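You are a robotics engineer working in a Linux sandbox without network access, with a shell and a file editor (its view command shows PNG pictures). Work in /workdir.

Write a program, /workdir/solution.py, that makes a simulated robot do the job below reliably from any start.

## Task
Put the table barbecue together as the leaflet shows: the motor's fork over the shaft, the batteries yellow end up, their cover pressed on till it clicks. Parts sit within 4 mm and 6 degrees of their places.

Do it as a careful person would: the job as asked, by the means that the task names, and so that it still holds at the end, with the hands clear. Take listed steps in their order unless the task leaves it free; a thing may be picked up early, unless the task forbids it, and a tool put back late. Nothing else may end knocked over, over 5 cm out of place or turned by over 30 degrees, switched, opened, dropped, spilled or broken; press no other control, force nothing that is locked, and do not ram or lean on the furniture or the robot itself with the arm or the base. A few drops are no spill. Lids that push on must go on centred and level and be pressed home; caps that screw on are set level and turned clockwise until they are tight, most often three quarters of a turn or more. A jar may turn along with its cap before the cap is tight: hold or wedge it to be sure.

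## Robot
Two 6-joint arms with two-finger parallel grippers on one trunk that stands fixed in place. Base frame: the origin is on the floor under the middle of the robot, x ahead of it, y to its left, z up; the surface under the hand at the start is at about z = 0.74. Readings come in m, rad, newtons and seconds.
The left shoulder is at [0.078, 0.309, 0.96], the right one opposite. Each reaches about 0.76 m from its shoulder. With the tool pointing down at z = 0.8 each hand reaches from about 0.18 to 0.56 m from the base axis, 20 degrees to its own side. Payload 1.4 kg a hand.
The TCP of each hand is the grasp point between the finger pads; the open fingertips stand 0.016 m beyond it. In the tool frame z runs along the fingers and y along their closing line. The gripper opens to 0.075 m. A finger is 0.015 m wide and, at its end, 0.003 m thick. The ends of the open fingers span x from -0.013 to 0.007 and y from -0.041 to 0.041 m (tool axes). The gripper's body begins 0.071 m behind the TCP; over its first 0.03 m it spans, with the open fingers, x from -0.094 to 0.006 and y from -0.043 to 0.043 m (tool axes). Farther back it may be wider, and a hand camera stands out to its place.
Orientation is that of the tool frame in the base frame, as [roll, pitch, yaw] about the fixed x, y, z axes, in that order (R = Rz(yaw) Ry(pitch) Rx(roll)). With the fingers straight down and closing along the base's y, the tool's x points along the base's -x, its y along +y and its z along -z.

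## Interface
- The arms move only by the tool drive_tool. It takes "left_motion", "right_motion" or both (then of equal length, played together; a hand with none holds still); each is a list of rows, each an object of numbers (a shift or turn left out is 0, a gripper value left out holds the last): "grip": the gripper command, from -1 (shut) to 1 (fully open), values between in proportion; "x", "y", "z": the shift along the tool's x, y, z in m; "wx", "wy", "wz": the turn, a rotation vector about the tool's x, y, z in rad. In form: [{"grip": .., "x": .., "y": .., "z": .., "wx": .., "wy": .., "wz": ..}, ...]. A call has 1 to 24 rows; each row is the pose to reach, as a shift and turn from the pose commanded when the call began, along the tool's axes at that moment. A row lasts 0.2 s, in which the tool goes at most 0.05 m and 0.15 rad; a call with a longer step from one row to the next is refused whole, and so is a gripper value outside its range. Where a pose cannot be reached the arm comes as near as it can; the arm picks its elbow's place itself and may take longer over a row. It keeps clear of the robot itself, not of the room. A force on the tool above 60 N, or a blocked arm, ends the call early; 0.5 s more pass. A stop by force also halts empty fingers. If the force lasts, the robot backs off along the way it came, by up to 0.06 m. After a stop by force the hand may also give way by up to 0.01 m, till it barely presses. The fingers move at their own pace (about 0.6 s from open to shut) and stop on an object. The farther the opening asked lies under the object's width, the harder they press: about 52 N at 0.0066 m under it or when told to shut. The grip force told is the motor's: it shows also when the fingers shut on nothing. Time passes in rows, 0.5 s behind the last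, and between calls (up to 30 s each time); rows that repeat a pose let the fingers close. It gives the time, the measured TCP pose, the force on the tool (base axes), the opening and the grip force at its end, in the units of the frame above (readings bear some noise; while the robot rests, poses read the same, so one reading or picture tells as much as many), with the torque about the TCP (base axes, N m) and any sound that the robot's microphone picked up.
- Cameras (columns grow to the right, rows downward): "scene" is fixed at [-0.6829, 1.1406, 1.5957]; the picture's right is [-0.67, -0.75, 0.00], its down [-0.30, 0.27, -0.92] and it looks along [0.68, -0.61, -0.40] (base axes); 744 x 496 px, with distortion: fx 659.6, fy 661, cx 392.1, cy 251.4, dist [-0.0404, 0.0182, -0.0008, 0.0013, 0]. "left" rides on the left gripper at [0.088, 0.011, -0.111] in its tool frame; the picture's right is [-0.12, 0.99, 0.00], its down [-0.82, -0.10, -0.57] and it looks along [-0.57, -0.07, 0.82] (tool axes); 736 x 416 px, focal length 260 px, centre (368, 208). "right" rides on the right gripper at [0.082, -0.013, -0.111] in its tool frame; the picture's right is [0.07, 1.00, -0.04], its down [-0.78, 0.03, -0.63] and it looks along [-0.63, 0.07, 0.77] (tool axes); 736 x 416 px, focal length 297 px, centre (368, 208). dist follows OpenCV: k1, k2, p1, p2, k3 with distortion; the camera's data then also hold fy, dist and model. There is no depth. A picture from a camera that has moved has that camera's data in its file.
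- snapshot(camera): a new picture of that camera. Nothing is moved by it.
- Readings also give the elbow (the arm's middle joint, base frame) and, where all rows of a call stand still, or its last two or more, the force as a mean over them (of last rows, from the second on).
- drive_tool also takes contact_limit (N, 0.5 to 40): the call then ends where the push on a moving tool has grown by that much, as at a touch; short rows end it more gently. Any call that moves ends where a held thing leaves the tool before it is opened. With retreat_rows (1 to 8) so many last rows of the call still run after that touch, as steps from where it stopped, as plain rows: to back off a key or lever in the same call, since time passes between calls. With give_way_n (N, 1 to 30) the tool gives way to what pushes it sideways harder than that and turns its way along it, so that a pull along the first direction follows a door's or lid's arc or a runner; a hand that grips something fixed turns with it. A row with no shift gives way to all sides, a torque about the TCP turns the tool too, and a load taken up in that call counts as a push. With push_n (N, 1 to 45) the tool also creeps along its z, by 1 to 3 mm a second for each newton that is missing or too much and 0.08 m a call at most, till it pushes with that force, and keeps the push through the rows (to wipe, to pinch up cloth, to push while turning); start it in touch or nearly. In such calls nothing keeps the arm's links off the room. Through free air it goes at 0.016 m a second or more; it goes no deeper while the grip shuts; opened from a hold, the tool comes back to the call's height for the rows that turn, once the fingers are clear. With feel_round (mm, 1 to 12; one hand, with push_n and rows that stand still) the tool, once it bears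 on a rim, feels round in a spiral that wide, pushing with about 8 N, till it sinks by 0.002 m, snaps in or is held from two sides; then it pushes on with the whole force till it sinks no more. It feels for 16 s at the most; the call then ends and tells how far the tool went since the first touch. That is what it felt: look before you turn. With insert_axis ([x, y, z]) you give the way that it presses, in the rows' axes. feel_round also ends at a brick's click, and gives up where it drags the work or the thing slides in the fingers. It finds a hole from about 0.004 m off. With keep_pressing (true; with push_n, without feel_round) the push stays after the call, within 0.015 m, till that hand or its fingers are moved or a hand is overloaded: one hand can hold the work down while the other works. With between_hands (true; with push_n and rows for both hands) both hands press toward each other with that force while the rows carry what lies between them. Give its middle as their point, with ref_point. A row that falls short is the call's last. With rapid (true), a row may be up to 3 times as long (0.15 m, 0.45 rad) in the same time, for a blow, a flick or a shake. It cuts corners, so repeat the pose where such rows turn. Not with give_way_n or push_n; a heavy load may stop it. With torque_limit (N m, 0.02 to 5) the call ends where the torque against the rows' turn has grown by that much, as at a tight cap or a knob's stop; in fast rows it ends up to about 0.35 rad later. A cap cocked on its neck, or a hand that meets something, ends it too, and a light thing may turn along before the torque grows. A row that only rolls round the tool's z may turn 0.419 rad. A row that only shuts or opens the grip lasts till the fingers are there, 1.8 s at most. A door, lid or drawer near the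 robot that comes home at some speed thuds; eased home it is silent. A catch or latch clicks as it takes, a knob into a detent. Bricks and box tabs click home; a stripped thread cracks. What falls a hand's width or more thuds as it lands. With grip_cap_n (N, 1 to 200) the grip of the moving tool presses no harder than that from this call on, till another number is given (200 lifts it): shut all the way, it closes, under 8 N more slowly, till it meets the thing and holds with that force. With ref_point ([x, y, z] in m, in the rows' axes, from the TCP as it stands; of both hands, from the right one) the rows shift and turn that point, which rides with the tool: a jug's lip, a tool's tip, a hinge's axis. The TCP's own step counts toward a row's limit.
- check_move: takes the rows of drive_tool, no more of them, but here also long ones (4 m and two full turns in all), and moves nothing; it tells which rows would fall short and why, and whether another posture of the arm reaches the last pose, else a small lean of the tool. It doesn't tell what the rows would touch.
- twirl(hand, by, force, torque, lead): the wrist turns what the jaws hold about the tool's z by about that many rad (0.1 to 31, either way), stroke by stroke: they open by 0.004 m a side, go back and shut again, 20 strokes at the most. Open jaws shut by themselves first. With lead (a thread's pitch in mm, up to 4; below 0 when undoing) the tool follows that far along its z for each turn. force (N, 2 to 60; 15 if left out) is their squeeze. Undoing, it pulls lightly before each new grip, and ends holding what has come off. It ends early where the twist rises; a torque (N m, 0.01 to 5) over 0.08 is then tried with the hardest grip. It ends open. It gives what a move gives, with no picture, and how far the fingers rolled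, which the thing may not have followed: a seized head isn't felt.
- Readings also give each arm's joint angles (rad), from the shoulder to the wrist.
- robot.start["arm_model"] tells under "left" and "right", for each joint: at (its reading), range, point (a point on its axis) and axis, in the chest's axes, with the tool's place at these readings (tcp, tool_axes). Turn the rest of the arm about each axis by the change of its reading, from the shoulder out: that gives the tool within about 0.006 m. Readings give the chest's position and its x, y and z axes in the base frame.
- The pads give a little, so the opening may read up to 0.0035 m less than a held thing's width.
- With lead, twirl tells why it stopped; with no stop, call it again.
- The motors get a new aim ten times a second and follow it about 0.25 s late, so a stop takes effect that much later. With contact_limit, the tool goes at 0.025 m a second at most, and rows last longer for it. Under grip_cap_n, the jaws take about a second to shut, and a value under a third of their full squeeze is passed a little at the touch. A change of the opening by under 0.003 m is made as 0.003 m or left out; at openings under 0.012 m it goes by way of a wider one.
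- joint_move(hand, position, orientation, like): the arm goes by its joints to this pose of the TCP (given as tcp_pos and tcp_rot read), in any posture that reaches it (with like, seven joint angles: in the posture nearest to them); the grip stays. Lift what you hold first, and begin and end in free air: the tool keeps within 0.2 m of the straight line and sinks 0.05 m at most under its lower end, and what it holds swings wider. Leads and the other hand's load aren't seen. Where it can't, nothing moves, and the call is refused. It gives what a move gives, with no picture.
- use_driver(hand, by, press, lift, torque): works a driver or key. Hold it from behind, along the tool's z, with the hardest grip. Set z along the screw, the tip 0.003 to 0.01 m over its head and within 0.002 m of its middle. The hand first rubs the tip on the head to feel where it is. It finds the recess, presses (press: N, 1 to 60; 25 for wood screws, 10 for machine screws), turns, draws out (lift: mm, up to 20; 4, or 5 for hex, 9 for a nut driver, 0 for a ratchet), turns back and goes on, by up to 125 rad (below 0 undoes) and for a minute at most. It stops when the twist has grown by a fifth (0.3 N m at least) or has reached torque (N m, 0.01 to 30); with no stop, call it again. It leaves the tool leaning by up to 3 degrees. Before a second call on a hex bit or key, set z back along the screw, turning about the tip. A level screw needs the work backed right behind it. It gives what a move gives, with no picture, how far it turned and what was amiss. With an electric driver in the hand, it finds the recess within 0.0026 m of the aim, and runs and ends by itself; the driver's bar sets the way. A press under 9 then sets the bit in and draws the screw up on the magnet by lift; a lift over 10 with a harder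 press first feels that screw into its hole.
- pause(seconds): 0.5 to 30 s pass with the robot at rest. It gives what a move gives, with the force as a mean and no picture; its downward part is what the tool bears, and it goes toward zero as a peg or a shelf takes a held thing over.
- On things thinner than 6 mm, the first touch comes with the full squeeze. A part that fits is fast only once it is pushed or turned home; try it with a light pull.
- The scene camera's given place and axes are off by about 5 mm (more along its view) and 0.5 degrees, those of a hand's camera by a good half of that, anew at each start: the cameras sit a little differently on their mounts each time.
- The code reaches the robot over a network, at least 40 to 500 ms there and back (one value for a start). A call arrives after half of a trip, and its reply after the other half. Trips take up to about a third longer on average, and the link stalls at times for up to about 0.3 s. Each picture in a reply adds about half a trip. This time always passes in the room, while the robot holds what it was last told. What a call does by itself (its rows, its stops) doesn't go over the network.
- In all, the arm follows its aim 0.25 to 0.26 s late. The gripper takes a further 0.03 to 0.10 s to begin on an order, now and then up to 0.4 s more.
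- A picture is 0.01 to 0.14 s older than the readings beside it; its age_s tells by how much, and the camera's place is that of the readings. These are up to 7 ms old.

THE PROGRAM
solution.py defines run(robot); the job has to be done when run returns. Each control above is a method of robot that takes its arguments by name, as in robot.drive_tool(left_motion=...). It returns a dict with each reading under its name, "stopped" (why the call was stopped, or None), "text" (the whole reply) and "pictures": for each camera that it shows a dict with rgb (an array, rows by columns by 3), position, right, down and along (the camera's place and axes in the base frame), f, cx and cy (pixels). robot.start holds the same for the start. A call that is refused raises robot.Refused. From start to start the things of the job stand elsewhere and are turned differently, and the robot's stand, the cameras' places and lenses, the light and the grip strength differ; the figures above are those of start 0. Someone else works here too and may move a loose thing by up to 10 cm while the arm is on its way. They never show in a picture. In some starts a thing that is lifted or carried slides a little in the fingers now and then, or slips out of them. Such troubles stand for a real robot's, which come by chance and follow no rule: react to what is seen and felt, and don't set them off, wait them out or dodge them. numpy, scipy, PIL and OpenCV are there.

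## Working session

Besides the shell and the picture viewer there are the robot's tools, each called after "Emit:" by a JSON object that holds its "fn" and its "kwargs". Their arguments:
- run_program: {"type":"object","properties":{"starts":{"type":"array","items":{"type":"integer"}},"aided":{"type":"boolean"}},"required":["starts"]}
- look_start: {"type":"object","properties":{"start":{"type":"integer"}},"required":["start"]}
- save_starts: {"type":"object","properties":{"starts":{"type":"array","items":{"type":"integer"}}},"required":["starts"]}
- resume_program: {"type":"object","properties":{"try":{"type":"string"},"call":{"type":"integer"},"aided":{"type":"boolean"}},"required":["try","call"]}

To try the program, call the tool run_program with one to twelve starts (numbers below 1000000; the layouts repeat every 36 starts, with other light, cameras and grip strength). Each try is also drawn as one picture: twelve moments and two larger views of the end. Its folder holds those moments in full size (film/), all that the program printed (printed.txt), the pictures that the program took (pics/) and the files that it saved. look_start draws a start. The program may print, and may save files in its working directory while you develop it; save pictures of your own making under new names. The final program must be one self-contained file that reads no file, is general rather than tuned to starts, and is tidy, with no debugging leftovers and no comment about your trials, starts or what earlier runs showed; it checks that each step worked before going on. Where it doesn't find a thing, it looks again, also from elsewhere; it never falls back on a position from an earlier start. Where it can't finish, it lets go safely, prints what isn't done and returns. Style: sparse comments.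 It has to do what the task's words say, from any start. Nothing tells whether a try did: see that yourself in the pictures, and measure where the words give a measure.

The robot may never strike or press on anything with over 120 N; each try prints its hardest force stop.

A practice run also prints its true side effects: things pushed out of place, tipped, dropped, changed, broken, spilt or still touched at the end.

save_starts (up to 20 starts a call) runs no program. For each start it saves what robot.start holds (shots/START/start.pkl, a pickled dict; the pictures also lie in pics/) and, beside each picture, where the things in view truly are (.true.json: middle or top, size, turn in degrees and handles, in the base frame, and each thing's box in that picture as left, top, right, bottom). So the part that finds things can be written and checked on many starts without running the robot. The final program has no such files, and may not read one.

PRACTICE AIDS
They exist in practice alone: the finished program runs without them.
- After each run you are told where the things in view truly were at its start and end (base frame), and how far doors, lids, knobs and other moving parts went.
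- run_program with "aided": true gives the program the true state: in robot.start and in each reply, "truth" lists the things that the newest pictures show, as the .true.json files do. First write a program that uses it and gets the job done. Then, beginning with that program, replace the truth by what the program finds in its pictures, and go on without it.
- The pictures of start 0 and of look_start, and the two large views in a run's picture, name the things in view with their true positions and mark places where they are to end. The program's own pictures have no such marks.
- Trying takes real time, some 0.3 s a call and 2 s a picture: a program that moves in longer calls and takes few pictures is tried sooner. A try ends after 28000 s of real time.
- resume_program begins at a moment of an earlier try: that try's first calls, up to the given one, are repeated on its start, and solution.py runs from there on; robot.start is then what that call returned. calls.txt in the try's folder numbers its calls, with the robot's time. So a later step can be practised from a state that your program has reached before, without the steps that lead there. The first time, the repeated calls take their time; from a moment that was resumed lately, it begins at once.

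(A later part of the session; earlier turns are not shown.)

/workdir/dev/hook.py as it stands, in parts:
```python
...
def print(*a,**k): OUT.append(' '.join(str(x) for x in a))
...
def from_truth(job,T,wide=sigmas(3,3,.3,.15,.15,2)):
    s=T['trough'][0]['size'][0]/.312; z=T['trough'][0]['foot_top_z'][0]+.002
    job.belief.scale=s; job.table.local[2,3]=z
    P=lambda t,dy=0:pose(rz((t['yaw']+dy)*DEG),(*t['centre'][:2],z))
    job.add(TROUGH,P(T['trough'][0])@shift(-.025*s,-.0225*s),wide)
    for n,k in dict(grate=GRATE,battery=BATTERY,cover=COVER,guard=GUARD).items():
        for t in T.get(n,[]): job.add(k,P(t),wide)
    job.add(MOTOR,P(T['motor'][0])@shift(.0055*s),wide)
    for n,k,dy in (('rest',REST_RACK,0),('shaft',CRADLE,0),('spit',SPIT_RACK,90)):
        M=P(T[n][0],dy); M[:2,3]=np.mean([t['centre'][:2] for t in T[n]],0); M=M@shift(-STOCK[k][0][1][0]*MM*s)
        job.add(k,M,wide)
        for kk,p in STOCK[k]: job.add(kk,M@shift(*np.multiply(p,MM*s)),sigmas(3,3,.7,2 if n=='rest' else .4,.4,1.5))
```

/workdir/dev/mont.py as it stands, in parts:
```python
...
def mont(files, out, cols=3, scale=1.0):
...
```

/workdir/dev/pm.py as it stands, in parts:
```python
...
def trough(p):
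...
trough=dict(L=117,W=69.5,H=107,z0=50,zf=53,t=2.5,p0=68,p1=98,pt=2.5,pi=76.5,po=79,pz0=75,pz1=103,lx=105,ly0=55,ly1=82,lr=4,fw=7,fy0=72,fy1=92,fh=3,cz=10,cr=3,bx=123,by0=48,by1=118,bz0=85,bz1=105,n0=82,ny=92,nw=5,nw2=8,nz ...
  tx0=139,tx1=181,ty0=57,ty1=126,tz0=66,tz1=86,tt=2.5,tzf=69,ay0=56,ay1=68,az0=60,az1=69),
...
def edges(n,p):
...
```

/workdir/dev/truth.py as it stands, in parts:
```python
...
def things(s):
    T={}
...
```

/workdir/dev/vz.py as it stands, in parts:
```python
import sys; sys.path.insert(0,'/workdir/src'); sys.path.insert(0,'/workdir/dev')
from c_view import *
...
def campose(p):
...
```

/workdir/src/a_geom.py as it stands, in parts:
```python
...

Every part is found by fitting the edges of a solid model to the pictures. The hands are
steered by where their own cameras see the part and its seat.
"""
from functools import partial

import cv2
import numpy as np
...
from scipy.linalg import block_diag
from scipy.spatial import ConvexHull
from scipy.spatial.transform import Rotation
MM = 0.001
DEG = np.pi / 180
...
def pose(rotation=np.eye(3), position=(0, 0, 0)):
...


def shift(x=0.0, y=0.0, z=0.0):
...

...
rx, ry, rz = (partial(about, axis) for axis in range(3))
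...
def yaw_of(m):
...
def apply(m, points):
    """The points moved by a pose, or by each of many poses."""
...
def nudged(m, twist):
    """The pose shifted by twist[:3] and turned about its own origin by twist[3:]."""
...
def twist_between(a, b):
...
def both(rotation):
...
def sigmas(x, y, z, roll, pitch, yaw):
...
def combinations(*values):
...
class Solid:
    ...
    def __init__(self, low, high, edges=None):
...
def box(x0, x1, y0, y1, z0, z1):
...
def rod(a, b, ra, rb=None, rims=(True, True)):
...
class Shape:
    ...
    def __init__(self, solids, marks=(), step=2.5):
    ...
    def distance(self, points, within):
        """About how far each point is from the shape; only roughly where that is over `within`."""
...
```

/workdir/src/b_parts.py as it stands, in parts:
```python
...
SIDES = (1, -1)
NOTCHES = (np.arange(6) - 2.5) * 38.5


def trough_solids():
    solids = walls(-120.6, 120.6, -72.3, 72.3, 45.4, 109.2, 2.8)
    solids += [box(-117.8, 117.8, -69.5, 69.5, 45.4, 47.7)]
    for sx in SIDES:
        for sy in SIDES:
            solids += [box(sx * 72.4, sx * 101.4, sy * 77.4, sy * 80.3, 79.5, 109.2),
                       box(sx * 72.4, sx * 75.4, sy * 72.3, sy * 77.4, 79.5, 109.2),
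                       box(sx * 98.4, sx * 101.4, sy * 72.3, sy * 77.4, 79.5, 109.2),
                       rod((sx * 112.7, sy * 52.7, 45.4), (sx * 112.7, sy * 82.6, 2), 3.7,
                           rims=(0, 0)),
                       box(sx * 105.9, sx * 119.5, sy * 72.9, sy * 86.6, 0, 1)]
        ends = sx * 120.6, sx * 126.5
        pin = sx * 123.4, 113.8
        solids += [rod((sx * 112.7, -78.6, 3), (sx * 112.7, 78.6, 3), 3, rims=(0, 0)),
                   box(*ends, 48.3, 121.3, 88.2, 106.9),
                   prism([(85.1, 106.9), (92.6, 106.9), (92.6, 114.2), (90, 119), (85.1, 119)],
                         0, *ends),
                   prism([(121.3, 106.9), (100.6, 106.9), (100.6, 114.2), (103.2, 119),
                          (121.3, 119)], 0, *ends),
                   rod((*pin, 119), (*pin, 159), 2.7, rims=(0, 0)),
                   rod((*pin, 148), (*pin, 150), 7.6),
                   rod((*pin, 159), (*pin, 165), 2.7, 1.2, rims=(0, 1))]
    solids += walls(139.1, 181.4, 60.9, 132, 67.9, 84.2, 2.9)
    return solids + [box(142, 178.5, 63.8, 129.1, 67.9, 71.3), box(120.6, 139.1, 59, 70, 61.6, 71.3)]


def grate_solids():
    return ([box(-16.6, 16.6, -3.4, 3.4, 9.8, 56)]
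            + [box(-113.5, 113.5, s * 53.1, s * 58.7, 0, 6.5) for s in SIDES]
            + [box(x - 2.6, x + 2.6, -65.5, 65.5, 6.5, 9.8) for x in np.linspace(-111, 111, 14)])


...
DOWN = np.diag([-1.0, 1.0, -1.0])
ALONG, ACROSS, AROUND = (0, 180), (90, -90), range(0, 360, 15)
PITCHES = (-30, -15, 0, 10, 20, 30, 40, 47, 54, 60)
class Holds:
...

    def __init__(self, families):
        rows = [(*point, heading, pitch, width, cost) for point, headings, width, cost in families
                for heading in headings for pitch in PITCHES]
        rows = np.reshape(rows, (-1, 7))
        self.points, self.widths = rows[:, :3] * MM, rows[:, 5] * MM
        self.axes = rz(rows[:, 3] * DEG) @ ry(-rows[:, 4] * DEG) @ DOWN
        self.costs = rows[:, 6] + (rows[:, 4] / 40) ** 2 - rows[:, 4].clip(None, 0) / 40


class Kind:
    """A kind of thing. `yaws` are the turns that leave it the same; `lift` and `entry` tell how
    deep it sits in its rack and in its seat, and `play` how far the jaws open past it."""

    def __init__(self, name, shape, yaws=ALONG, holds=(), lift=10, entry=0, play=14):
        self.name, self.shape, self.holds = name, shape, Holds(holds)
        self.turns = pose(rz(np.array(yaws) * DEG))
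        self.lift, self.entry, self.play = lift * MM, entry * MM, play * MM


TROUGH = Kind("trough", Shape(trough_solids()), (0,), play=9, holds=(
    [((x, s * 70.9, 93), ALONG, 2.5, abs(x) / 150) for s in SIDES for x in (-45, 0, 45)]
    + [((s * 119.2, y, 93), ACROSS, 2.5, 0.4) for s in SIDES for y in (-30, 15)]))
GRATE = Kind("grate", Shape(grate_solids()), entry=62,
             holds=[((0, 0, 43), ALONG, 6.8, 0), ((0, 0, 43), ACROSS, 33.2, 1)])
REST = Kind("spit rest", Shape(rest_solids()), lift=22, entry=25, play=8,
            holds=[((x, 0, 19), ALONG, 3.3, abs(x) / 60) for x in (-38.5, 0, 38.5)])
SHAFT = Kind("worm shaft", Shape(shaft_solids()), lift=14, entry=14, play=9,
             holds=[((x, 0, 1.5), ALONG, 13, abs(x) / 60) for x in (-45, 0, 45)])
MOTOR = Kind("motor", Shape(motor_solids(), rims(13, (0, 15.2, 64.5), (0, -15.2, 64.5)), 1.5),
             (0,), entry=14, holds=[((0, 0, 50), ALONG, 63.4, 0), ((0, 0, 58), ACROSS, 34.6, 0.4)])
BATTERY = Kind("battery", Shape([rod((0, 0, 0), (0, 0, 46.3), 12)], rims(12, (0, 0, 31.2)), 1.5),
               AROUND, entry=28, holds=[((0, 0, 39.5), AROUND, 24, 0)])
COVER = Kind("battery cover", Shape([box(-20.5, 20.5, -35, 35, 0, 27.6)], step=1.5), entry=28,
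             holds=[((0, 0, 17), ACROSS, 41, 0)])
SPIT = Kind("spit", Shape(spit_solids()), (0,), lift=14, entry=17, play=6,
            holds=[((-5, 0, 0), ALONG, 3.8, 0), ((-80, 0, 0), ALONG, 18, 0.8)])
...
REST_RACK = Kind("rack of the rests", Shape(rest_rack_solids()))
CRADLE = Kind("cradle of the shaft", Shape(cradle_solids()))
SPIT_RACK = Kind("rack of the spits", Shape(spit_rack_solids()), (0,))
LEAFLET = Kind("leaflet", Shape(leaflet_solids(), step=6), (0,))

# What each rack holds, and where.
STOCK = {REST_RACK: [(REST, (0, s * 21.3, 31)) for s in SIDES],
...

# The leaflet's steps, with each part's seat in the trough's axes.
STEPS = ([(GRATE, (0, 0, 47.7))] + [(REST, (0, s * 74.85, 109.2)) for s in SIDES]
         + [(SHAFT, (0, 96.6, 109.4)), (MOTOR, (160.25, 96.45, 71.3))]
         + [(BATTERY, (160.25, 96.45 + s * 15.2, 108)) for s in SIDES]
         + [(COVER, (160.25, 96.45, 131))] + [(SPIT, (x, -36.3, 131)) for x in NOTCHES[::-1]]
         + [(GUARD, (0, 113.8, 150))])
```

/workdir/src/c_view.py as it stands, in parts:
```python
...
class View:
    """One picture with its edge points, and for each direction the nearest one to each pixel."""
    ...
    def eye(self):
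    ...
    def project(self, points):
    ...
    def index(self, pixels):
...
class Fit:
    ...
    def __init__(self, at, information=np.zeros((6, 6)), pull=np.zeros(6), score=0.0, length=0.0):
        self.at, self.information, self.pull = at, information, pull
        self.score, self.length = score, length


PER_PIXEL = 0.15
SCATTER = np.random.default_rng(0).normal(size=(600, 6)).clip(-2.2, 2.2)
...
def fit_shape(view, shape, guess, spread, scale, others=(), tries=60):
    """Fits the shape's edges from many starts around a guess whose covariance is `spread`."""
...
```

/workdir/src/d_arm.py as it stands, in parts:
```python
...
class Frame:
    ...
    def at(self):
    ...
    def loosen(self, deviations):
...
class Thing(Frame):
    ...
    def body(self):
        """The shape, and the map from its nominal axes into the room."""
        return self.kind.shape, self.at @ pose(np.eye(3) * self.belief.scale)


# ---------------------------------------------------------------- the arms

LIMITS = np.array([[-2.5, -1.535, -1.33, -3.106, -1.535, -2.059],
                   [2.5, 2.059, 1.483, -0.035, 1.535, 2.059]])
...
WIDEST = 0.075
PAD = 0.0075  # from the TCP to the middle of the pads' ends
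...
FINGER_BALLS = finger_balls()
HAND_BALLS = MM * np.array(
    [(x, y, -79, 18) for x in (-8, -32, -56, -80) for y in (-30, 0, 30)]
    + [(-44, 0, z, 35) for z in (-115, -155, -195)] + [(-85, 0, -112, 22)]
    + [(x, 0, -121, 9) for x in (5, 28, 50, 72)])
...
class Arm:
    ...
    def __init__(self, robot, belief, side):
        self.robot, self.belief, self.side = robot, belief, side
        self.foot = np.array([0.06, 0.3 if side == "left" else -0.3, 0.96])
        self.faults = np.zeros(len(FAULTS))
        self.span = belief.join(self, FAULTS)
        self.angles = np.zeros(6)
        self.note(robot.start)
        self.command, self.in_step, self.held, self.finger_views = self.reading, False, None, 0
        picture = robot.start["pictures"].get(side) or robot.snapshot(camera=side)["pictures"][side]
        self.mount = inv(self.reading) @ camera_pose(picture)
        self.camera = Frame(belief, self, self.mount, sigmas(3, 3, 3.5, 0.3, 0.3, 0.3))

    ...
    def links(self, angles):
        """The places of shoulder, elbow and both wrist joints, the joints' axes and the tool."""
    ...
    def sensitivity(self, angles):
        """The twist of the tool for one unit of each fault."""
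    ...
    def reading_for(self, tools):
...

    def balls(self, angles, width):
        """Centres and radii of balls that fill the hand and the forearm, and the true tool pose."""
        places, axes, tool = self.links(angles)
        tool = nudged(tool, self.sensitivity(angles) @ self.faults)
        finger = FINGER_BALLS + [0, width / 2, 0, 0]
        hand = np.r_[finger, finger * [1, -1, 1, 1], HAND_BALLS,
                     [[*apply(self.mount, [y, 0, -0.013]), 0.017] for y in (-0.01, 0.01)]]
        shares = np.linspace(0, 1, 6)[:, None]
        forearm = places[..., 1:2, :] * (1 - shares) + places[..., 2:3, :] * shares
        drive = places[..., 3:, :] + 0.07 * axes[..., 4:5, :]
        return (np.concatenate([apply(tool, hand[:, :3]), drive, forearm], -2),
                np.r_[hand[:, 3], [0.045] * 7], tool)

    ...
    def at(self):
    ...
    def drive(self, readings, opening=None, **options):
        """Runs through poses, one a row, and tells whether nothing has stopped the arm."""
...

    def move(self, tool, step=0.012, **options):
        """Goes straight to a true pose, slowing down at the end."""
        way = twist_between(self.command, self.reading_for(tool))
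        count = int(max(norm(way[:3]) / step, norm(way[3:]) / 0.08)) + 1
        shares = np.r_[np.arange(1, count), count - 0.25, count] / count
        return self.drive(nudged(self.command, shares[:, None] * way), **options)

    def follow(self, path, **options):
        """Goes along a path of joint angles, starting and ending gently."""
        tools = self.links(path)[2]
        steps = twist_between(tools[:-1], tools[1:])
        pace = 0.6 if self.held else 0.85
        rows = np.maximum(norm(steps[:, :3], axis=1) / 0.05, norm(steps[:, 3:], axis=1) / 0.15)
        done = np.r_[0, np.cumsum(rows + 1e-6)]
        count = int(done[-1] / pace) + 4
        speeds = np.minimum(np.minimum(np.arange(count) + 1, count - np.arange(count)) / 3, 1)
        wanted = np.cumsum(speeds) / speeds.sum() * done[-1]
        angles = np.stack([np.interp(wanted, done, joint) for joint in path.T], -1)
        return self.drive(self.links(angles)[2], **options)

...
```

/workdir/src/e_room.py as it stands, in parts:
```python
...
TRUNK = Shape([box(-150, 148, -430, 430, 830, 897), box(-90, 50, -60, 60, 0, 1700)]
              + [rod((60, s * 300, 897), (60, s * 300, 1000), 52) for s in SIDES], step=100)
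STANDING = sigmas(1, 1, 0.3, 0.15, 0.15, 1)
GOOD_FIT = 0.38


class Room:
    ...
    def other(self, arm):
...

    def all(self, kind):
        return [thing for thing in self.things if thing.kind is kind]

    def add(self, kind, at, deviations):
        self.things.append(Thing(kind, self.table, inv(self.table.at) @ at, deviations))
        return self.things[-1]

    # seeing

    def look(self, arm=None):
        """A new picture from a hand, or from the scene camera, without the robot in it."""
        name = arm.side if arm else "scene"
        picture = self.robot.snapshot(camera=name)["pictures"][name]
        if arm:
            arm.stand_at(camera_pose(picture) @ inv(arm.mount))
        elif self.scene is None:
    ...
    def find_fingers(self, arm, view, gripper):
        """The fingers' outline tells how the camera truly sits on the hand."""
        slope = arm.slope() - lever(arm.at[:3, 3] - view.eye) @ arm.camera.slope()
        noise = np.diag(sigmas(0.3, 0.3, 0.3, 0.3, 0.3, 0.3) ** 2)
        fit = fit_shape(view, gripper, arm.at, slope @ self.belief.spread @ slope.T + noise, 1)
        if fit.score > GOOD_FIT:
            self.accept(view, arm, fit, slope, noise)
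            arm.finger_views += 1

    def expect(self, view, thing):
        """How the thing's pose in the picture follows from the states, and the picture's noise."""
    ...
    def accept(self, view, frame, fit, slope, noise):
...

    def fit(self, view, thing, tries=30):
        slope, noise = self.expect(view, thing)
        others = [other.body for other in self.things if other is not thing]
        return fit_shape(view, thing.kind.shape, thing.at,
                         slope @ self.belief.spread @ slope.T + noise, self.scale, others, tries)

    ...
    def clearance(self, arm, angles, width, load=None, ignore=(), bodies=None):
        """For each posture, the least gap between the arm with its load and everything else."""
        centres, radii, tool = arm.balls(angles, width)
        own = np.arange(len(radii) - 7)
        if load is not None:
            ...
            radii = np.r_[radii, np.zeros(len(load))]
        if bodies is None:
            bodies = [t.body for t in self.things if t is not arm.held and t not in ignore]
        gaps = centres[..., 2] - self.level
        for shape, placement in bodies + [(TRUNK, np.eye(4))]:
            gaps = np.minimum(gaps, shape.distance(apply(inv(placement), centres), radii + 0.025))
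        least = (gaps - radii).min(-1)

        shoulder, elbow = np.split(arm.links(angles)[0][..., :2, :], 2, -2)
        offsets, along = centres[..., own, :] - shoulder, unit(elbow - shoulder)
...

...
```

View /workdir/view/a.png

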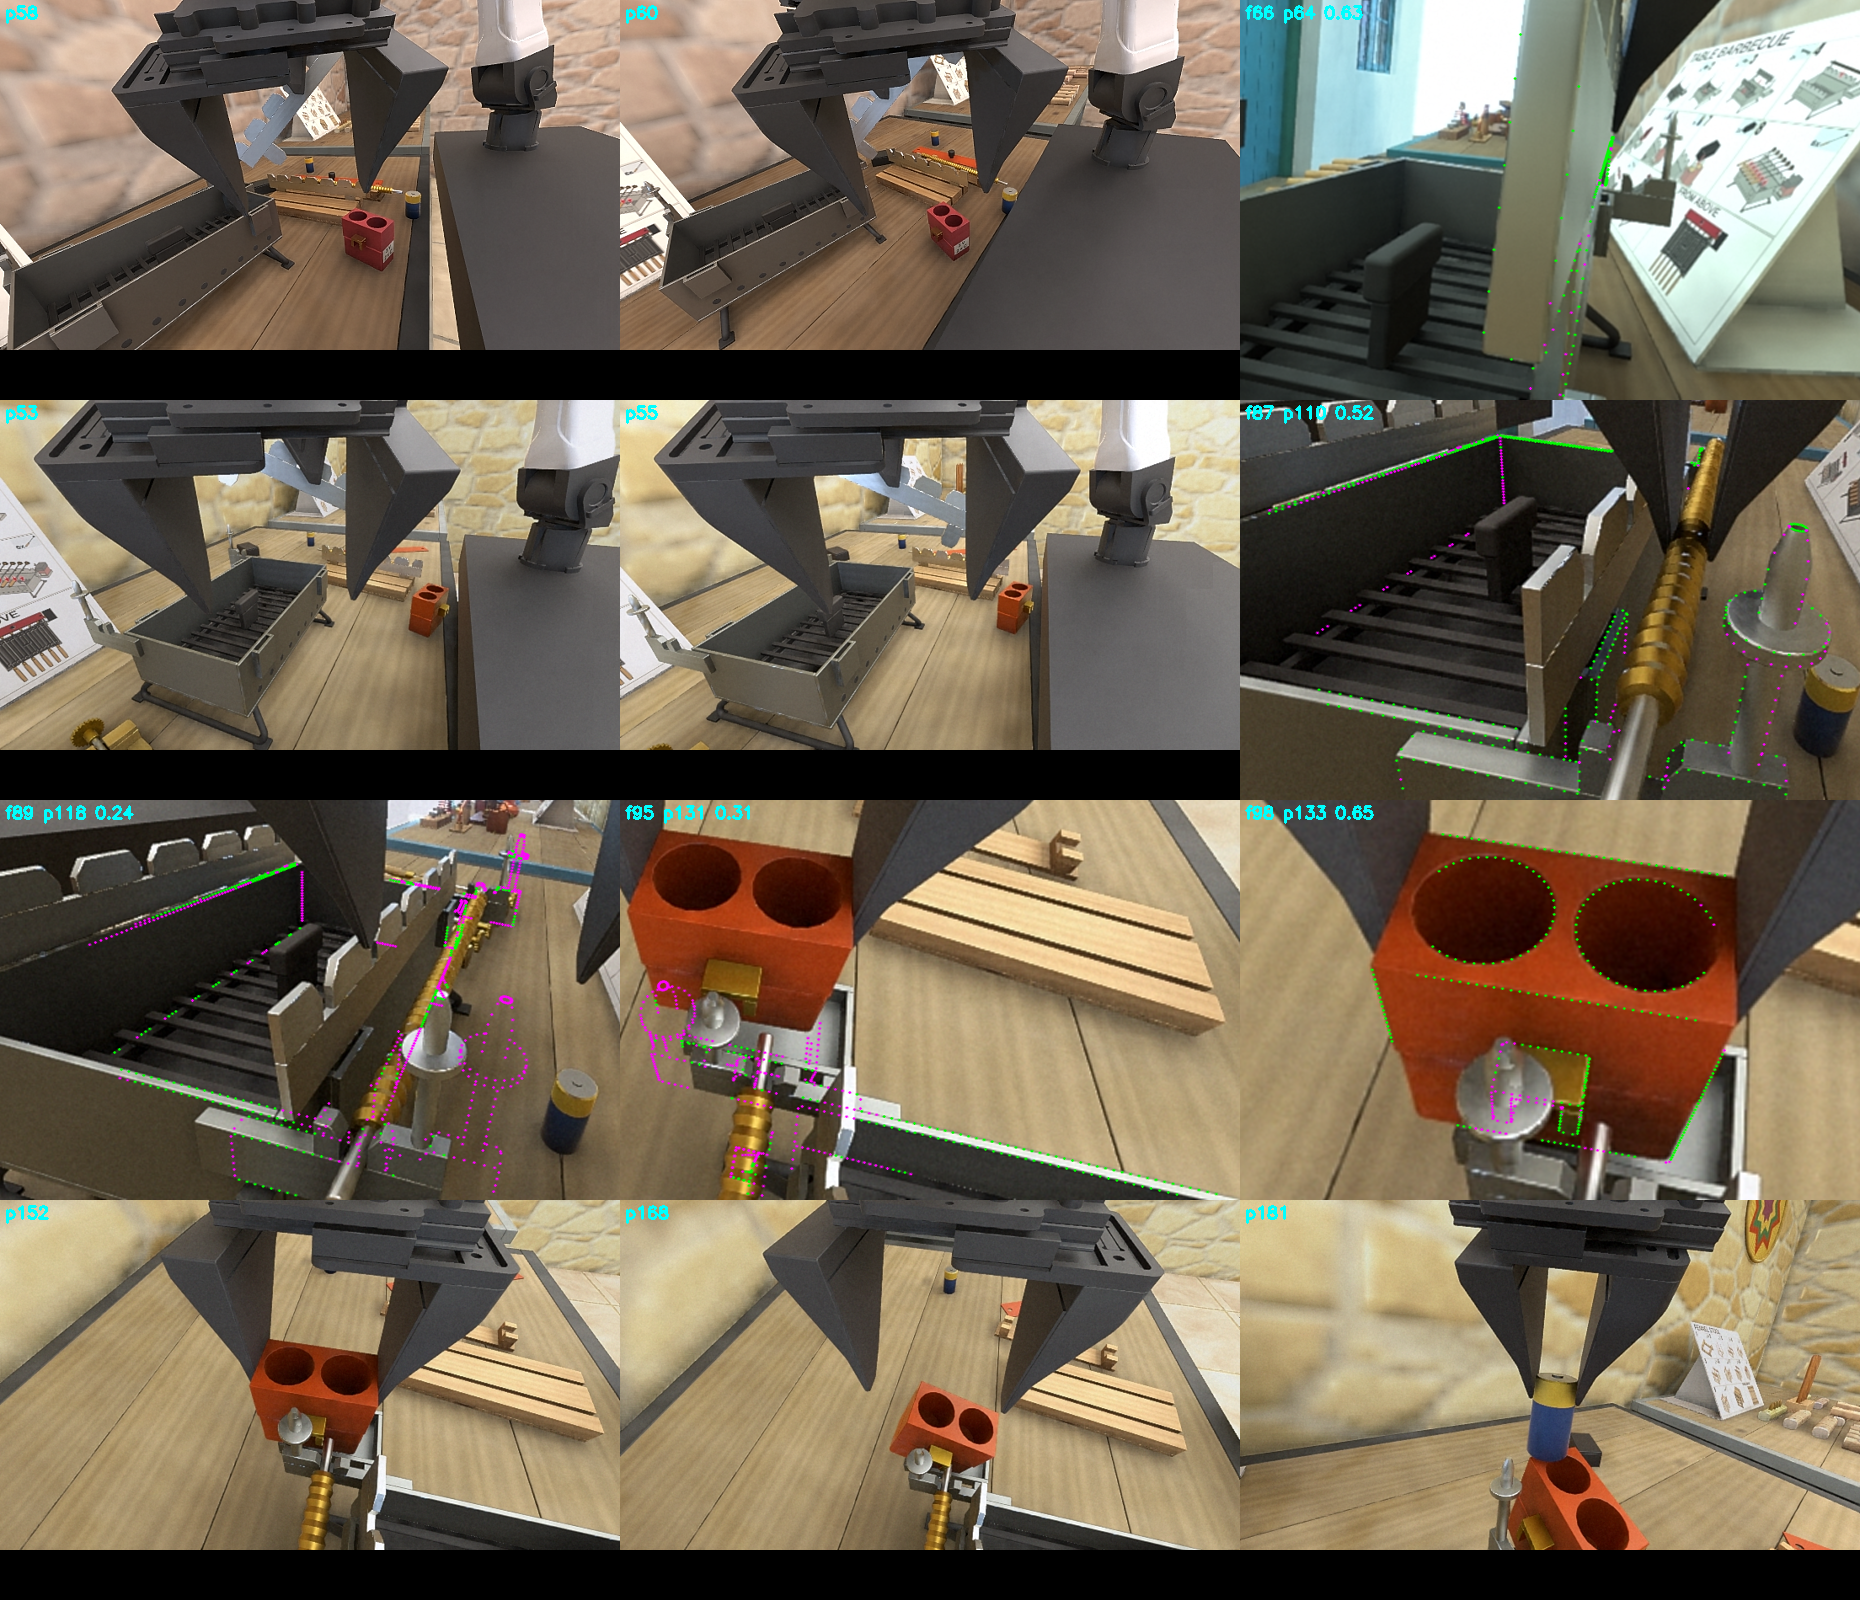

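```bash
cd /workdir && python - <<'E'
def sub(f,*pairs):
    s=open(f).read()
    for a,b in zip(pairs[::2],pairs[1::2]):
        assert s.count(a)==1,(a,s.count(a)); s=s.replace(a,b)
    open(f,'w').write(s)
open('/workdir/dev/ed.py','w').write('''def sub(f,*pairs):
    f='/workdir/'+f; s=open(f).read()
    for a,b in zip(pairs[::2],pairs[1::2]):
        if isinstance(a,tuple):
            assert s.count(a[0])==1,(a[0],s.count(a[0])); i=s.index(a[0]); j=s.index(a[1],i+1) if a[1] else len(s); s=s[:i]+b+s[j:]
        else:
            assert s.count(a)==1,(a,s.count(a)); s=s.replace(a,b)
    open(f,'w').write(s)
''')
import sys; sys.path.insert(0,'dev'); from ed import sub
sub('src/b_parts.py',
'[box(-16.6, 16.6, -3.4, 3.4, 9.8, 56)]','[box(-16.6, 16.6, -3.4, 3.4, 9.8, 47), box(-17.5, 17.5, -5.5, 5.5, 47, 56)]',
'''                   rod((*pin, 119), (*pin, 159), 2.7, rims=(0, 0)),
                   rod((*pin, 148), (*pin, 150), 7.6),
                   rod((*pin, 159), (*pin, 165), 2.7, 1.2, rims=(0, 1))]''',
'''                   rod((*pin, 119), (*pin, 158), 2.9, rims=(0, 0)),
                   rod((*pin, 148), (*pin, 150), 7.6),
                   rod((*pin, 158), (*pin, 165), 2.9, 1.2, rims=(0, 1))]''',
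'67.9, 84.2, 2.9)','67.9, 84.2, 2.95)',
('    def __init__(self, families):','class Kind:'),'''    def __init__(self, families):
        rows = np.reshape([(*point, heading, pitch, width, cost, sum(lean))
                           for point, headings, width, cost, *lean in families
                           for heading in headings for pitch in PITCHES], (-1, 8))
        self.points = rows[:, :3] * MM
        heading, pitch, width, cost, lean = rows[:, 3:].T
        self.axes = rx(lean * DEG) @ rz(heading * DEG) @ ry(-pitch * DEG) @ DOWN
        self.widths, self.costs = width * MM, cost + (pitch / 40) ** 2 - pitch.clip(None, 0) / 40
        self.usual = (heading % 45 == 0) & (pitch % 10 == 0) & (cost < 1.1)


''',
'''    + [((s * 119.2, y, 93)''','''    + [((t * 87, s * 74.9, 95), ALONG, 10.8, 0.7) for s in SIDES for t in SIDES]
    + [((s * 119.2, y, 93)''',
'holds=[((0, 0, 43), ALONG, 6.8, 0), ((0, 0, 43), ACROSS, 33.2, 1)]','holds=[((0, 0, 46), ALONG, 11, 0), ((0, 0, 46), ACROSS, 35, 0.6)]',
'holds=[((x, 0, 1.5), ALONG, 13, abs(x) / 60) for x in (-45, 0, 45)])','''holds=[((x, 0, 2), ALONG, 12.5, abs(x) / 35 + 0.4 * (lean == 0), lean)
                    for x in (-40, 0, 40) for lean in (0, -8)])''')
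sub('src/d_arm.py',
('    def balls(self, angles, width):','        shares = np.linspace'),'''    def hand_balls(self, width):
        """Balls that fill the hand, as rows of x, y, z and a radius in the tool's axes."""
        finger = FINGER_BALLS + [0, width / 2, 0, 0]
        camera = [[*apply(self.mount, [x, 0, -0.013]), 0.018] for x in (-0.01, 0.01)]
        return np.r_[finger, finger * [1, -1, 1, 1], HAND_BALLS, camera]

    def balls(self, angles, width):
        """Centres and radii of the balls of hand and forearm, and the true tool pose."""
        places, axes, tool = self.links(angles)
        tool, hand = nudged(tool, self.sensitivity(angles) @ self.faults), self.hand_balls(width)
''',
('    def move(self, tool','    def follow('),'''    def move(self, tool, step=0.012, trim=0.0, **options):
        """Goes straight to a true pose. `trim` is the share of the miss that later moves make up."""
        wanted = self.reading_for(tool)
        way = twist_between(self.command, nudged(wanted, -self.droop))
        count = int(max(norm(way[:3]) / step, norm(way[3:]) / 0.08)) + 1
        shares = np.r_[np.arange(1, count), count - 0.25, count] / count
        arrived = self.drive(nudged(self.command, shares[:, None] * way), **options)
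        if arrived:
            self.droop += trim * twist_between(wanted, self.reading)
        return arrived

''',
'''        tools = self.links(path)[2]
        steps''','''        tools, self.droop = self.links(path)[2], np.zeros(6)
        steps''',
'self.angles = np.zeros(6)','self.angles, self.droop = np.zeros(6), np.zeros(6)')
sub('src/e_room.py',
('    def fit(self, view, thing','        centres, radii, tool = arm.balls(angles, width)'),'''    def fit(self, view, thing, tries=20, doubt=np.zeros(6)):
        slope, noise = self.expect(view, thing)
        extra = both(thing.parent.at[:3, :3]) * doubt
        spread = slope @ self.belief.spread @ slope.T + noise + extra @ extra.T
        others = [other.body for other in self.things if other is not thing]
        return fit_shape(view, thing.kind.shape, thing.at, spread, self.scale, others, tries)

    def observe(self, view, thing, doubt=None, tries=20):
        """Corrects the belief by the thing's edges. With `doubt` it may have moved that far."""
        fit = self.fit(view, thing, tries)
        if doubt is not None and fit.length > 0:
            moved = self.fit(view, thing, 100 if fit.score > 0.55 else 500, doubt)
            if moved.good and moved.score > fit.score + 0.02 + 15 / moved.length:
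                thing.loosen(doubt)
                fit = moved
        if fit.good:
            self.accept(view, thing, fit, *self.expect(view, thing))
        return fit

    # moving

    def gap(self, centres, radii, bodies):
        """The least distance of each set of balls from the table and the bodies."""
        gaps = centres[..., 2] - self.level
        for shape, placement in bodies:
            gaps = np.minimum(gaps, shape.distance(apply(inv(placement), centres), radii + 0.025))
        return (gaps - radii).min(-1)

    def clearance(self, arm, angles, width, load=None, ignore=()):
        """For each posture, the least gap between the arm with its load and everything else."""
''',
('        if bodies is None:','        shoulder, elbow ='),'''        bodies = [t.body for t in self.things if t is not arm.held and t not in ignore]
        least = self.gap(centres, radii, bodies + [(TRUNK, np.eye(4))])

''',
'fit.score > GOOD_FIT:','fit.good:','GOOD_FIT = 0.38\n','')
sub('src/c_view.py','''        self.score, self.length = score, length
''','''        self.score, self.length = score, length
        self.in_view = length > 50
        self.good = self.in_view and score > 0.4
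''')
sub('src/a_geom.py','from scipy.spatial import ConvexHull','from scipy.sparse import csr_matrix\nfrom scipy.sparse.csgraph import dijkstra\nfrom scipy.spatial import ConvexHull','from functools import partial\n','from functools import partial\nfrom itertools import product\n')
E
cat > src/g_plan.py <<'E'
from e_room import *  # build: drop


# ---------------------------------------------------------------- planning

CELL, MAP_CORNER, MAP_SIZE = 0.004, np.array([0.05, -0.95]), (260, 450)
REGRIP_COST, DRAG_COST, HOPELESS_COST = 2.5, 2.0, 9.0


def cells(points):
    whole = np.rint((points[..., :2] - MAP_CORNER) / CELL).astype(np.int32)
    return whole.clip(0, np.subtract(MAP_SIZE, 1))


def patch(image, points, value):
    cv2.fillConvexPoly(image, cv2.convexHull(cells(points)[:, ::-1].astype(np.int32)), value)


def least_on(image, poses, points):
    """For each pose, the map's least value under the points."""
    least = np.full(len(poses), np.inf)
    for point in points:
        least = np.minimum(least, image[tuple(cells(poses[:, :2, :3] @ point + poses[:, :2, 3]).T)])
    return least


def footprint(points, spacing=0.014):
    """The lowest of the points over each small square."""
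    points = points[np.argsort(points[:, 2])]
    return points[np.unique(np.rint(points[:, :2] / spacing), axis=0, return_index=True)[1]]


class Planner(Room):
    """Chooses grips, places to set parts down, and where the trough has to stand."""

    def grips(self, kind):
        holds = kind.holds
        return pose(holds.axes, holds.points * self.scale - PAD * holds.axes[..., 2])

    def opening(self, kind, hold):
        return np.minimum(WIDEST, kind.holds.widths[hold] * self.scale + 2 * kind.play)

    def seat_on_trough(self, step):
        return shift(*np.multiply(STEPS[step][1], MM * self.scale))

    def riders(self):
        """The trough and all that is on it."""
        return [thing for thing in self.things if thing.rides_on(self.trough)]

    # grips

    def strain(self, arm, tools, rise, rough=False):
        """What it costs to come near the arm's limits at the poses and `rise` above them."""
        solve = arm.joints_for if rough else arm.solve
        spare = np.minimum(solve(tools)[1], solve(shift(z=rise) @ tools)[1]) - 0.03 * rough
        return np.where(spare > 0.025, 8 * (0.25 - spare).clip(0), np.inf)

    def pick_costs(self, arm, thing, at=None, ignore=()):
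        """For each hold, the cost of taking the thing by it, and the best of its like turns."""
        kind, real = thing.kind, at is None
        tools = (thing.at if real else at) @ kind.turns[:, None] @ self.grips(kind)
        distinct, first, back = np.unique(tools.reshape(-1, 16).round(5) + 0, True, True, axis=0)
        distinct = distinct.reshape(-1, 4, 4)
        costs = self.strain(arm, distinct, kind.lift + 0.008)
        openings = self.opening(kind, first % tools.shape[1])
        for opening in np.unique(openings[np.isfinite(costs)]):
            some = np.isfinite(costs) & (openings == opening)
            ends = np.array([distinct[some], distinct[some] @ shift(z=-0.04)])
            gaps = self.clearance(arm, arm.solve(ends)[0], opening,
                                  ignore=ignore if real else [thing]).min(0)
            costs[some] += np.where(gaps > 0.002, 100 * (0.004 - gaps).clip(0), np.inf)
        costs = costs[back].reshape(tools.shape[:2])
        return costs.min(0), costs.argmin(0)

    def room_costs(self, arm, step):
        """For each hold, the cost of its own, and none but if the hand has room at the seat."""
        kind, size = STEPS[step][0], pose(np.eye(3) * self.scale)
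        bodies = [self.trough.body] + [(STEPS[k][0].shape, self.trough.at @ self.seat_on_trough(k) @ size)
                                       for k in range(step)]
        tools = self.trough.at @ self.seat_on_trough(step) @ self.grips(kind)
        costs = kind.holds.costs.copy()
        for width in np.unique(kind.holds.widths):
            some, balls = kind.holds.widths == width, arm.hand_balls(width * self.scale + 0.004)
            radii = balls[:, 3] + 0.005 * (balls[:, 3] > 0.008)
            gaps = self.gap(apply(tools[some], balls[:, :3]), radii, bodies)
            costs[some] += np.where(gaps > -0.003, 500 * (0.001 - gaps).clip(0), np.inf)
        return costs

    def seat_costs(self, arm, step):
        kind = STEPS[step][0]
        tools = self.trough.at @ self.seat_on_trough(step) @ self.grips(kind)
        costs = self.room_costs(arm, step) + self.strain(arm, tools, kind.entry + 0.02)
        some = np.isfinite(costs)
        if some.any():
            gaps = self.clearance(arm, arm.solve(tools[some])[0], 0.03,
                                  ignore=self.riders() + [self.parts[step]])
            costs[some] += np.where(gaps > 0.008, 0, np.inf)
        return costs

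    def plan_direct(self, step):
        """The cheapest arm, hold and like turn that bring a step's part to its seat in one go."""
        plans = []
        for arm in self.arms:
            costs, turns = self.pick_costs(arm, self.parts[step])
            costs += self.seat_costs(arm, step)
            plans.append((costs.min(), arm, costs.argmin(), turns[costs.argmin()]))
        return min(plans, key=lambda plan: plan[0])

    # the table from above

    def free_map(self, bodies, above=0.0):
        """Each cell's distance from the bodies' parts that stand higher than `above`."""
        free = np.ones(MAP_SIZE, np.uint8)
        for shape, placement in bodies:
            for hull in shape.hulls:
                corners = apply(placement, hull)
                if corners[:, 2].max() > self.level + above:
                    patch(free, corners, 0)
        return cv2.distanceTransform(free, cv2.DIST_L2, 5).clip(0, 100) * CELL

    def mark_table(self):
        """The table is trusted only as far as things stand on it."""
        area = np.zeros(MAP_SIZE, np.uint8)
        patch(area, np.concatenate([apply(thing.body[1], thing.kind.shape.corners)
                                    for thing in self.things if thing.parent is self.table]), 1)
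        self.inland = cv2.distanceTransform(area, cv2.DIST_L2, 5) * CELL

    def free_spots(self, thing, keep_off=()):
        """Upright poses on the table where the thing has room, and a cost for tight ones."""
        kind = thing.kind
        x, y, yaw = combinations(np.arange(0.2, 0.72, 0.025), np.arange(-0.75, 0.5, 0.025),
                                 np.arange(0, 360 / len(kind.turns), 30) * DEG)
        spots = pose(rz(yaw), np.c_[x, y, 0 * x + self.level])
        bodies = [t.body for t in self.things if t is not thing] + list(keep_off)
        outline = footprint(kind.shape.probes * self.scale)
        room = least_on(self.free_map(bodies), spots, outline)
        good = (room > 0.018) & (least_on(self.inland, spots, outline) > 0.003)
        return spots[good], 40 * (0.045 - room[good]).clip(0)

    def plan_shift(self, step, keep_off=()):
        """A spot to bring a step's part to, from which it can be taken on to its seat."""
        thing = self.parts[step]
        kind, grips = thing.kind, self.grips(thing.kind)
        spots, crowded = self.free_spots(thing, keep_off)
        picks = [self.pick_costs(arm, thing) for arm in self.arms]
        seats = [kind.holds.costs if keep_off else self.seat_costs(arm, step) for arm in self.arms]

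        def cheapest(arm, costs):
            holds = [k for k in np.lexsort((costs, ~kind.holds.usual)) if np.isfinite(costs[k])][:40]
            turns = kind.turns[::len(kind.turns) // 6 or 1]
            tools = spots[:, None] @ (turns[:, None] @ grips[holds]).reshape(-1, 4, 4)
            return (self.strain(arm, tools, 0.02, rough=True)
                    + np.tile(costs[holds], len(turns))).min(1, initial=np.inf)

        there = [cheapest(arm, pick[0] + kind.holds.costs) for arm, pick in zip(self.arms, picks)]
        onward = [cheapest(arm, seat) for arm, seat in zip(self.arms, seats)]
        rough = (np.min(there, 0) + np.min(onward, 0) + crowded
                 + norm(spots[:, :3, 3] - thing.at[:3, 3], axis=1))
        plans = []
        for k in np.argsort(rough)[:min(60, np.isfinite(rough).sum())]:
            onward = min((self.pick_costs(arm, thing, spots[k])[0] + seat).min()
                         for arm, seat in zip(self.arms, seats))
            for arm, (costs, turns) in zip(self.arms, picks):
                down, down_turns = self.pick_costs(arm, thing, spots[k])
                costs = costs + kind.holds.costs + down + onward + crowded[k]
                hold = costs.argmin()
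                if np.isfinite(costs[hold]):
                    plans.append((costs[hold], arm, hold, turns[hold],
                                  spots[k] @ kind.turns[down_turns[hold]]))
            if len(plans) > 5:
                break
        return min(plans, key=lambda plan: plan[0])[1:] if plans else None

    # the trough's place

    def stand_costs(self, stands, steps, rough):
        """For each pose of the trough, what the steps would cost. The first has to be possible."""
        total = np.zeros(len(stands))
        for step, holds in steps:
            kind, alive = STEPS[step][0], np.isfinite(total)
            best = np.full(alive.sum(), np.inf if step == steps[0][0] else HOPELESS_COST)
            for arm, costs in zip(self.arms, holds):
                for hold in np.nonzero(np.isfinite(costs) & kind.holds.usual)[0]:
                    open_to = best > costs[hold]
                    if open_to.any():
                        tools = stands[alive][open_to] @ (self.seat_on_trough(step) @ self.grips(kind)[hold])
                        cost = costs[hold] + self.strain(arm, tools, kind.entry + 0.025, rough)
                        cost[(tools @ arm.mount)[:, 0, 3] < 0.19] = np.inf
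                        best[open_to] = np.minimum(best[open_to], cost)
            total[alive] += best
            total[total > total.min() + 16] = np.inf
        return total

    def plan_drag(self, steps):
        """The trough's way to the best place for the steps, and the small parts that bar it."""
        here, riders = self.trough.at, self.riders()
        grid = [here[0, 3] + np.arange(-30, 8) * 0.018, here[1, 3] + np.arange(-14, 15) * 0.018,
                yaw_of(here) + np.arange(-20, 21) * 9 * DEG]
        x, y, yaw = combinations(*grid)
        number = np.arange(len(x)).reshape([len(g) for g in grid])
        stands, start = pose(rz(yaw), np.c_[x, y, 0 * x + here[2, 3]]), number[30, 14, 20]

        outline = footprint(np.concatenate([apply(inv(here) @ t.body[1], t.kind.shape.probes)
                                            for t in riders] + [TROUGH_FLOOR * self.scale]))
        tiers = np.array([0, 0.036, 0.053, 0.075])
        tier = np.searchsorted(tiers, outline[:, 2] - 0.005).clip(1) - 1
        near = np.nonzero((least_on(self.inland, stands, outline[tier == 0]) > 0.012)
                          | (norm(stands[:, :3, 3] - here[:3, 3], axis=1) < 0.04)
                          & (np.abs(yaw - yaw[start]) < 10 * DEG))[0]

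        def gaps(things, tiers):
            least, bodies = np.zeros(len(stands)), [thing.body for thing in things]
            least[near] = np.min([least_on(self.free_map(bodies, above), stands[near], outline[tier == k])
                                  for k, above in enumerate(tiers)], 0)
            return least

        rest = [t for t in self.things if t not in riders and t.rides_on(self.table)]
        small = [t for t in rest if t.kind in (MOTOR, BATTERY, COVER)]
        groups = [[t for t in rest if t not in small]] + [[t] for t in small]
        passing = np.array([gaps(group, tiers) for group in groups])
        beside = np.array([gaps([t for t in group if t in self.parts], 0 * tiers) for group in groups])
        crowded = 60 * (0.03 - beside).clip(0) + 4 * (beside < 0.005)
        crowded[0] /= 4

        moves = np.array([m for m in product((-1, 0, 1), repeat=3) if any(m)])
        inner = np.intersect1d(number[1:-1, 1:-1, 1:-1], near)
        tails = np.repeat(inner, len(moves))
        heads = tails + np.tile(moves @ number.strides // number.itemsize, len(inner))
        lengths = np.tile(norm(moves * [0.018, 0.018, 0.025], axis=1), len(inner))
        ways = []
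        for stays in product((True, False), repeat=len(small)):
            stays = np.array([True, *stays])
            gap = passing[stays].min(0)
            free = gap[heads] > min(0.009, gap[start] - 0.002)
            weights = lengths * (2 + 500 * (0.025 - gap[heads]).clip(0))
            graph = csr_matrix((weights[free], (tails[free], heads[free])), (len(x), len(x)))
            cost, before = dijkstra(graph, indices=start, return_predecessors=True)
            cost += DRAG_COST * (cost > 0) + REGRIP_COST * (~stays).sum() + crowded[stays].sum(0)
            ways.append((cost, before, [t for t, stay in zip(small, stays[1:]) if not stay]))

        holds = []
        for step in steps:
            regrip = REGRIP_COST if self.parts[step].parent is self.table else np.inf
            holds.append((step, [self.room_costs(arm, step) + np.minimum(
                self.pick_costs(arm, self.parts[step], ignore=riders)[0], regrip) for arm in self.arms]))
        way = np.min([cost for cost, _, _ in ways], 0)
        goals = np.nonzero(np.isfinite(way))[0]
        for rough, keep in ((True, 150), (False, 1)):
            total = way[goals] + self.stand_costs(stands[goals], holds, rough)
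            goals = goals[np.argsort(total)[:keep]]
        if goals[0] == start or not np.isfinite(total.min()):
            return None
        _, before, barring = min(ways, key=lambda one: one[0][goals[0]])
        path = [goals[0]]
        while path[-1] != start:
            path.append(before[path[-1]])
        return stands[path[::-1]], barring

    def plan_trough_grip(self, path):
        """The arm and hold that take the trough farthest along its way."""
        grips, riders, plans = self.grips(TROUGH), self.riders(), []
        for arm in self.arms:
            costs = self.pick_costs(arm, self.trough)[0] + TROUGH.holds.costs
            for hold in np.nonzero(np.isfinite(costs))[0]:
                angles, spare = arm.solve(path @ grips[hold])
                free = (spare > 0.025) & (self.clearance(arm, angles, 0.02, ignore=riders) > 0.012)
                reach = np.cumprod(free).sum()
                while 1 < reach < len(path) and spare[reach - 1] < 0.12:
                    reach -= 1
                cost = costs[hold] + 4 * (0.25 - spare[reach - 1]).clip(0)
                plans.append((cost - 0.6 * reach - 3 * (reach == len(path)), arm, hold, reach))
        plans = [plan for plan in plans if plan[3] > 1]
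        return min(plans, key=lambda plan: plan[0])[1:] if plans else None
E
python - <<'E'
import sys; sys.path.insert(0,'/workdir/dev'); from ed import sub
sub('src/d_arm.py','''        return self.kind.shape, self.at @ pose(np.eye(3) * self.belief.scale)
''','''        return self.kind.shape, self.at @ pose(np.eye(3) * self.belief.scale)

    def rides_on(self, frame):
        return (frame in (self, self.parent)
                or isinstance(self.parent, Thing) and self.parent.rides_on(frame))
''')
sub('src/b_parts.py','''NOTCHES = (np.arange(6) - 2.5) * 38.5
''','''NOTCHES = (np.arange(6) - 2.5) * 38.5
TROUGH_FLOOR = np.transpose(combinations(np.arange(-100, 101, 25), np.arange(-50, 51, 25), 45)) * MM
''')
sub('src/e_room.py',('    def add(self','    # seeing'),'''    def add(self, kind, at, deviations):
        """Takes note of a thing on the table, and of what it holds if it is a rack."""
        thing = Thing(kind, self.table, inv(self.table.at) @ at, deviations)
        self.things += [thing] + [Thing(part, thing, shift(*np.multiply(place, MM * self.scale)), loose)
                                  for part, place, loose in STOCK.get(kind, ())]
        return thing

''')
sub('src/b_parts.py',('# What each rack holds','# The leaflet'),'''# What each rack holds, where, and how loosely.
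STOCK = {REST_RACK: [(REST, (0, s * 21.3, 31), sigmas(2, 1.5, 0.5, 3, 0.2, 0.4)) for s in SIDES],
         CRADLE: [(SHAFT, (0, 0, 21.1), sigmas(2, 0.8, 0.5, 0, 0.2, 0.4))],
         SPIT_RACK: [(SPIT, (-36.8, y, 23.1), sigmas(2, 1.2, 0.7, 0, 0.3, 0.6))
                     for y in (np.arange(6) - 2.5) * 46]}

''')
sub('dev/hook.py',("        for kk,p in STOCK[k]",None),'''    if 'leaflet' in T: job.add(LEAFLET,T['leaflet'],wide)
def assign(job):
    job.trough=job.all(TROUGH)[0]; job.parts=[]
    for kind,_ in STEPS: job.parts.append([t for t in job.all(kind) if t not in job.parts][0])
    job.mark_table()
''')
E
cat > dev/leaf.py <<'E'
# finds the leaflet in the saved scene pictures (for offline planning tests) and rectifies it
import sys; sys.path.insert(0,'/workdir/dev')
from vz import *; from b_parts import *; from truth import *
R={}; ims=[]
for s in range(36):
    p=start(s)['pictures']['scene']; v=View(p,campose(p)); tz=things(s)[0]['foot_top_z'][0]+.002
    sp=np.mean([t['centre'] for t in things(s) if 'cogged' in t['name']],0); best=None
    for dx in (0.27,0.35):
      for dy in (-.12,-.04,.04,.12):
        g=shift(sp[0]+dx,sp[1]+dy,tz)
        F=fit_shape(v,LEAFLET.shape,g,np.diag(sigmas(40,40,8,.4,.4,12)**2),1.0,tries=400)
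        F=fit_shape(v,LEAFLET.shape,F.at,np.diag(sigmas(12,12,8,.6,.6,2)**2),1.0,tries=100)
        if best is None or F.score>best.score: best=F
    R[s]=best.at; print(s,round(best.score,2),end='; ')
    U,W=np.meshgrid(np.linspace(1,0,230),np.linspace(1,-1,320),indexing='ij')
    px=v.project(apply(best.at,np.stack([U*.148,W*.21,U*.268],-1)))[0].astype(np.float32)
    im=cv2.remap(v.rgb[...,::-1],px[...,0],px[...,1],cv2.INTER_CUBIC); cv2.putText(im,str(s),(280,15),0,0.5,(255,0,255),2); ims.append(im)
mont(ims,'/workdir/view/a.png',6); pickle.dump(R,open('/workdir/dev/leaf.pkl','wb'))
E
python dev/leaf.py
```

```text
0 0.67; 1 0.78; 2 0.76; 3 0.77; 4 0.5; 5 0.75; 6 0.47; 7 0.54; 8 0.82; 9 0.84; 10 0.78; 11 0.5; 12 0.55; 13 0.74; 14 0.53; 15 0.76; 16 0.54; 17 0.74; 18 0.8; 19 0.72; 20 0.51; 21 0.78; 22 0.67; 23 0.6; 24 0.75; 25 0.58; 26 0.7; 27 0.58; 28 0.82; 29 0.76; 30 0.45; 31 0.73; 32 0.76; 33 0.78; 34 0.78; 35 0.81; 
```

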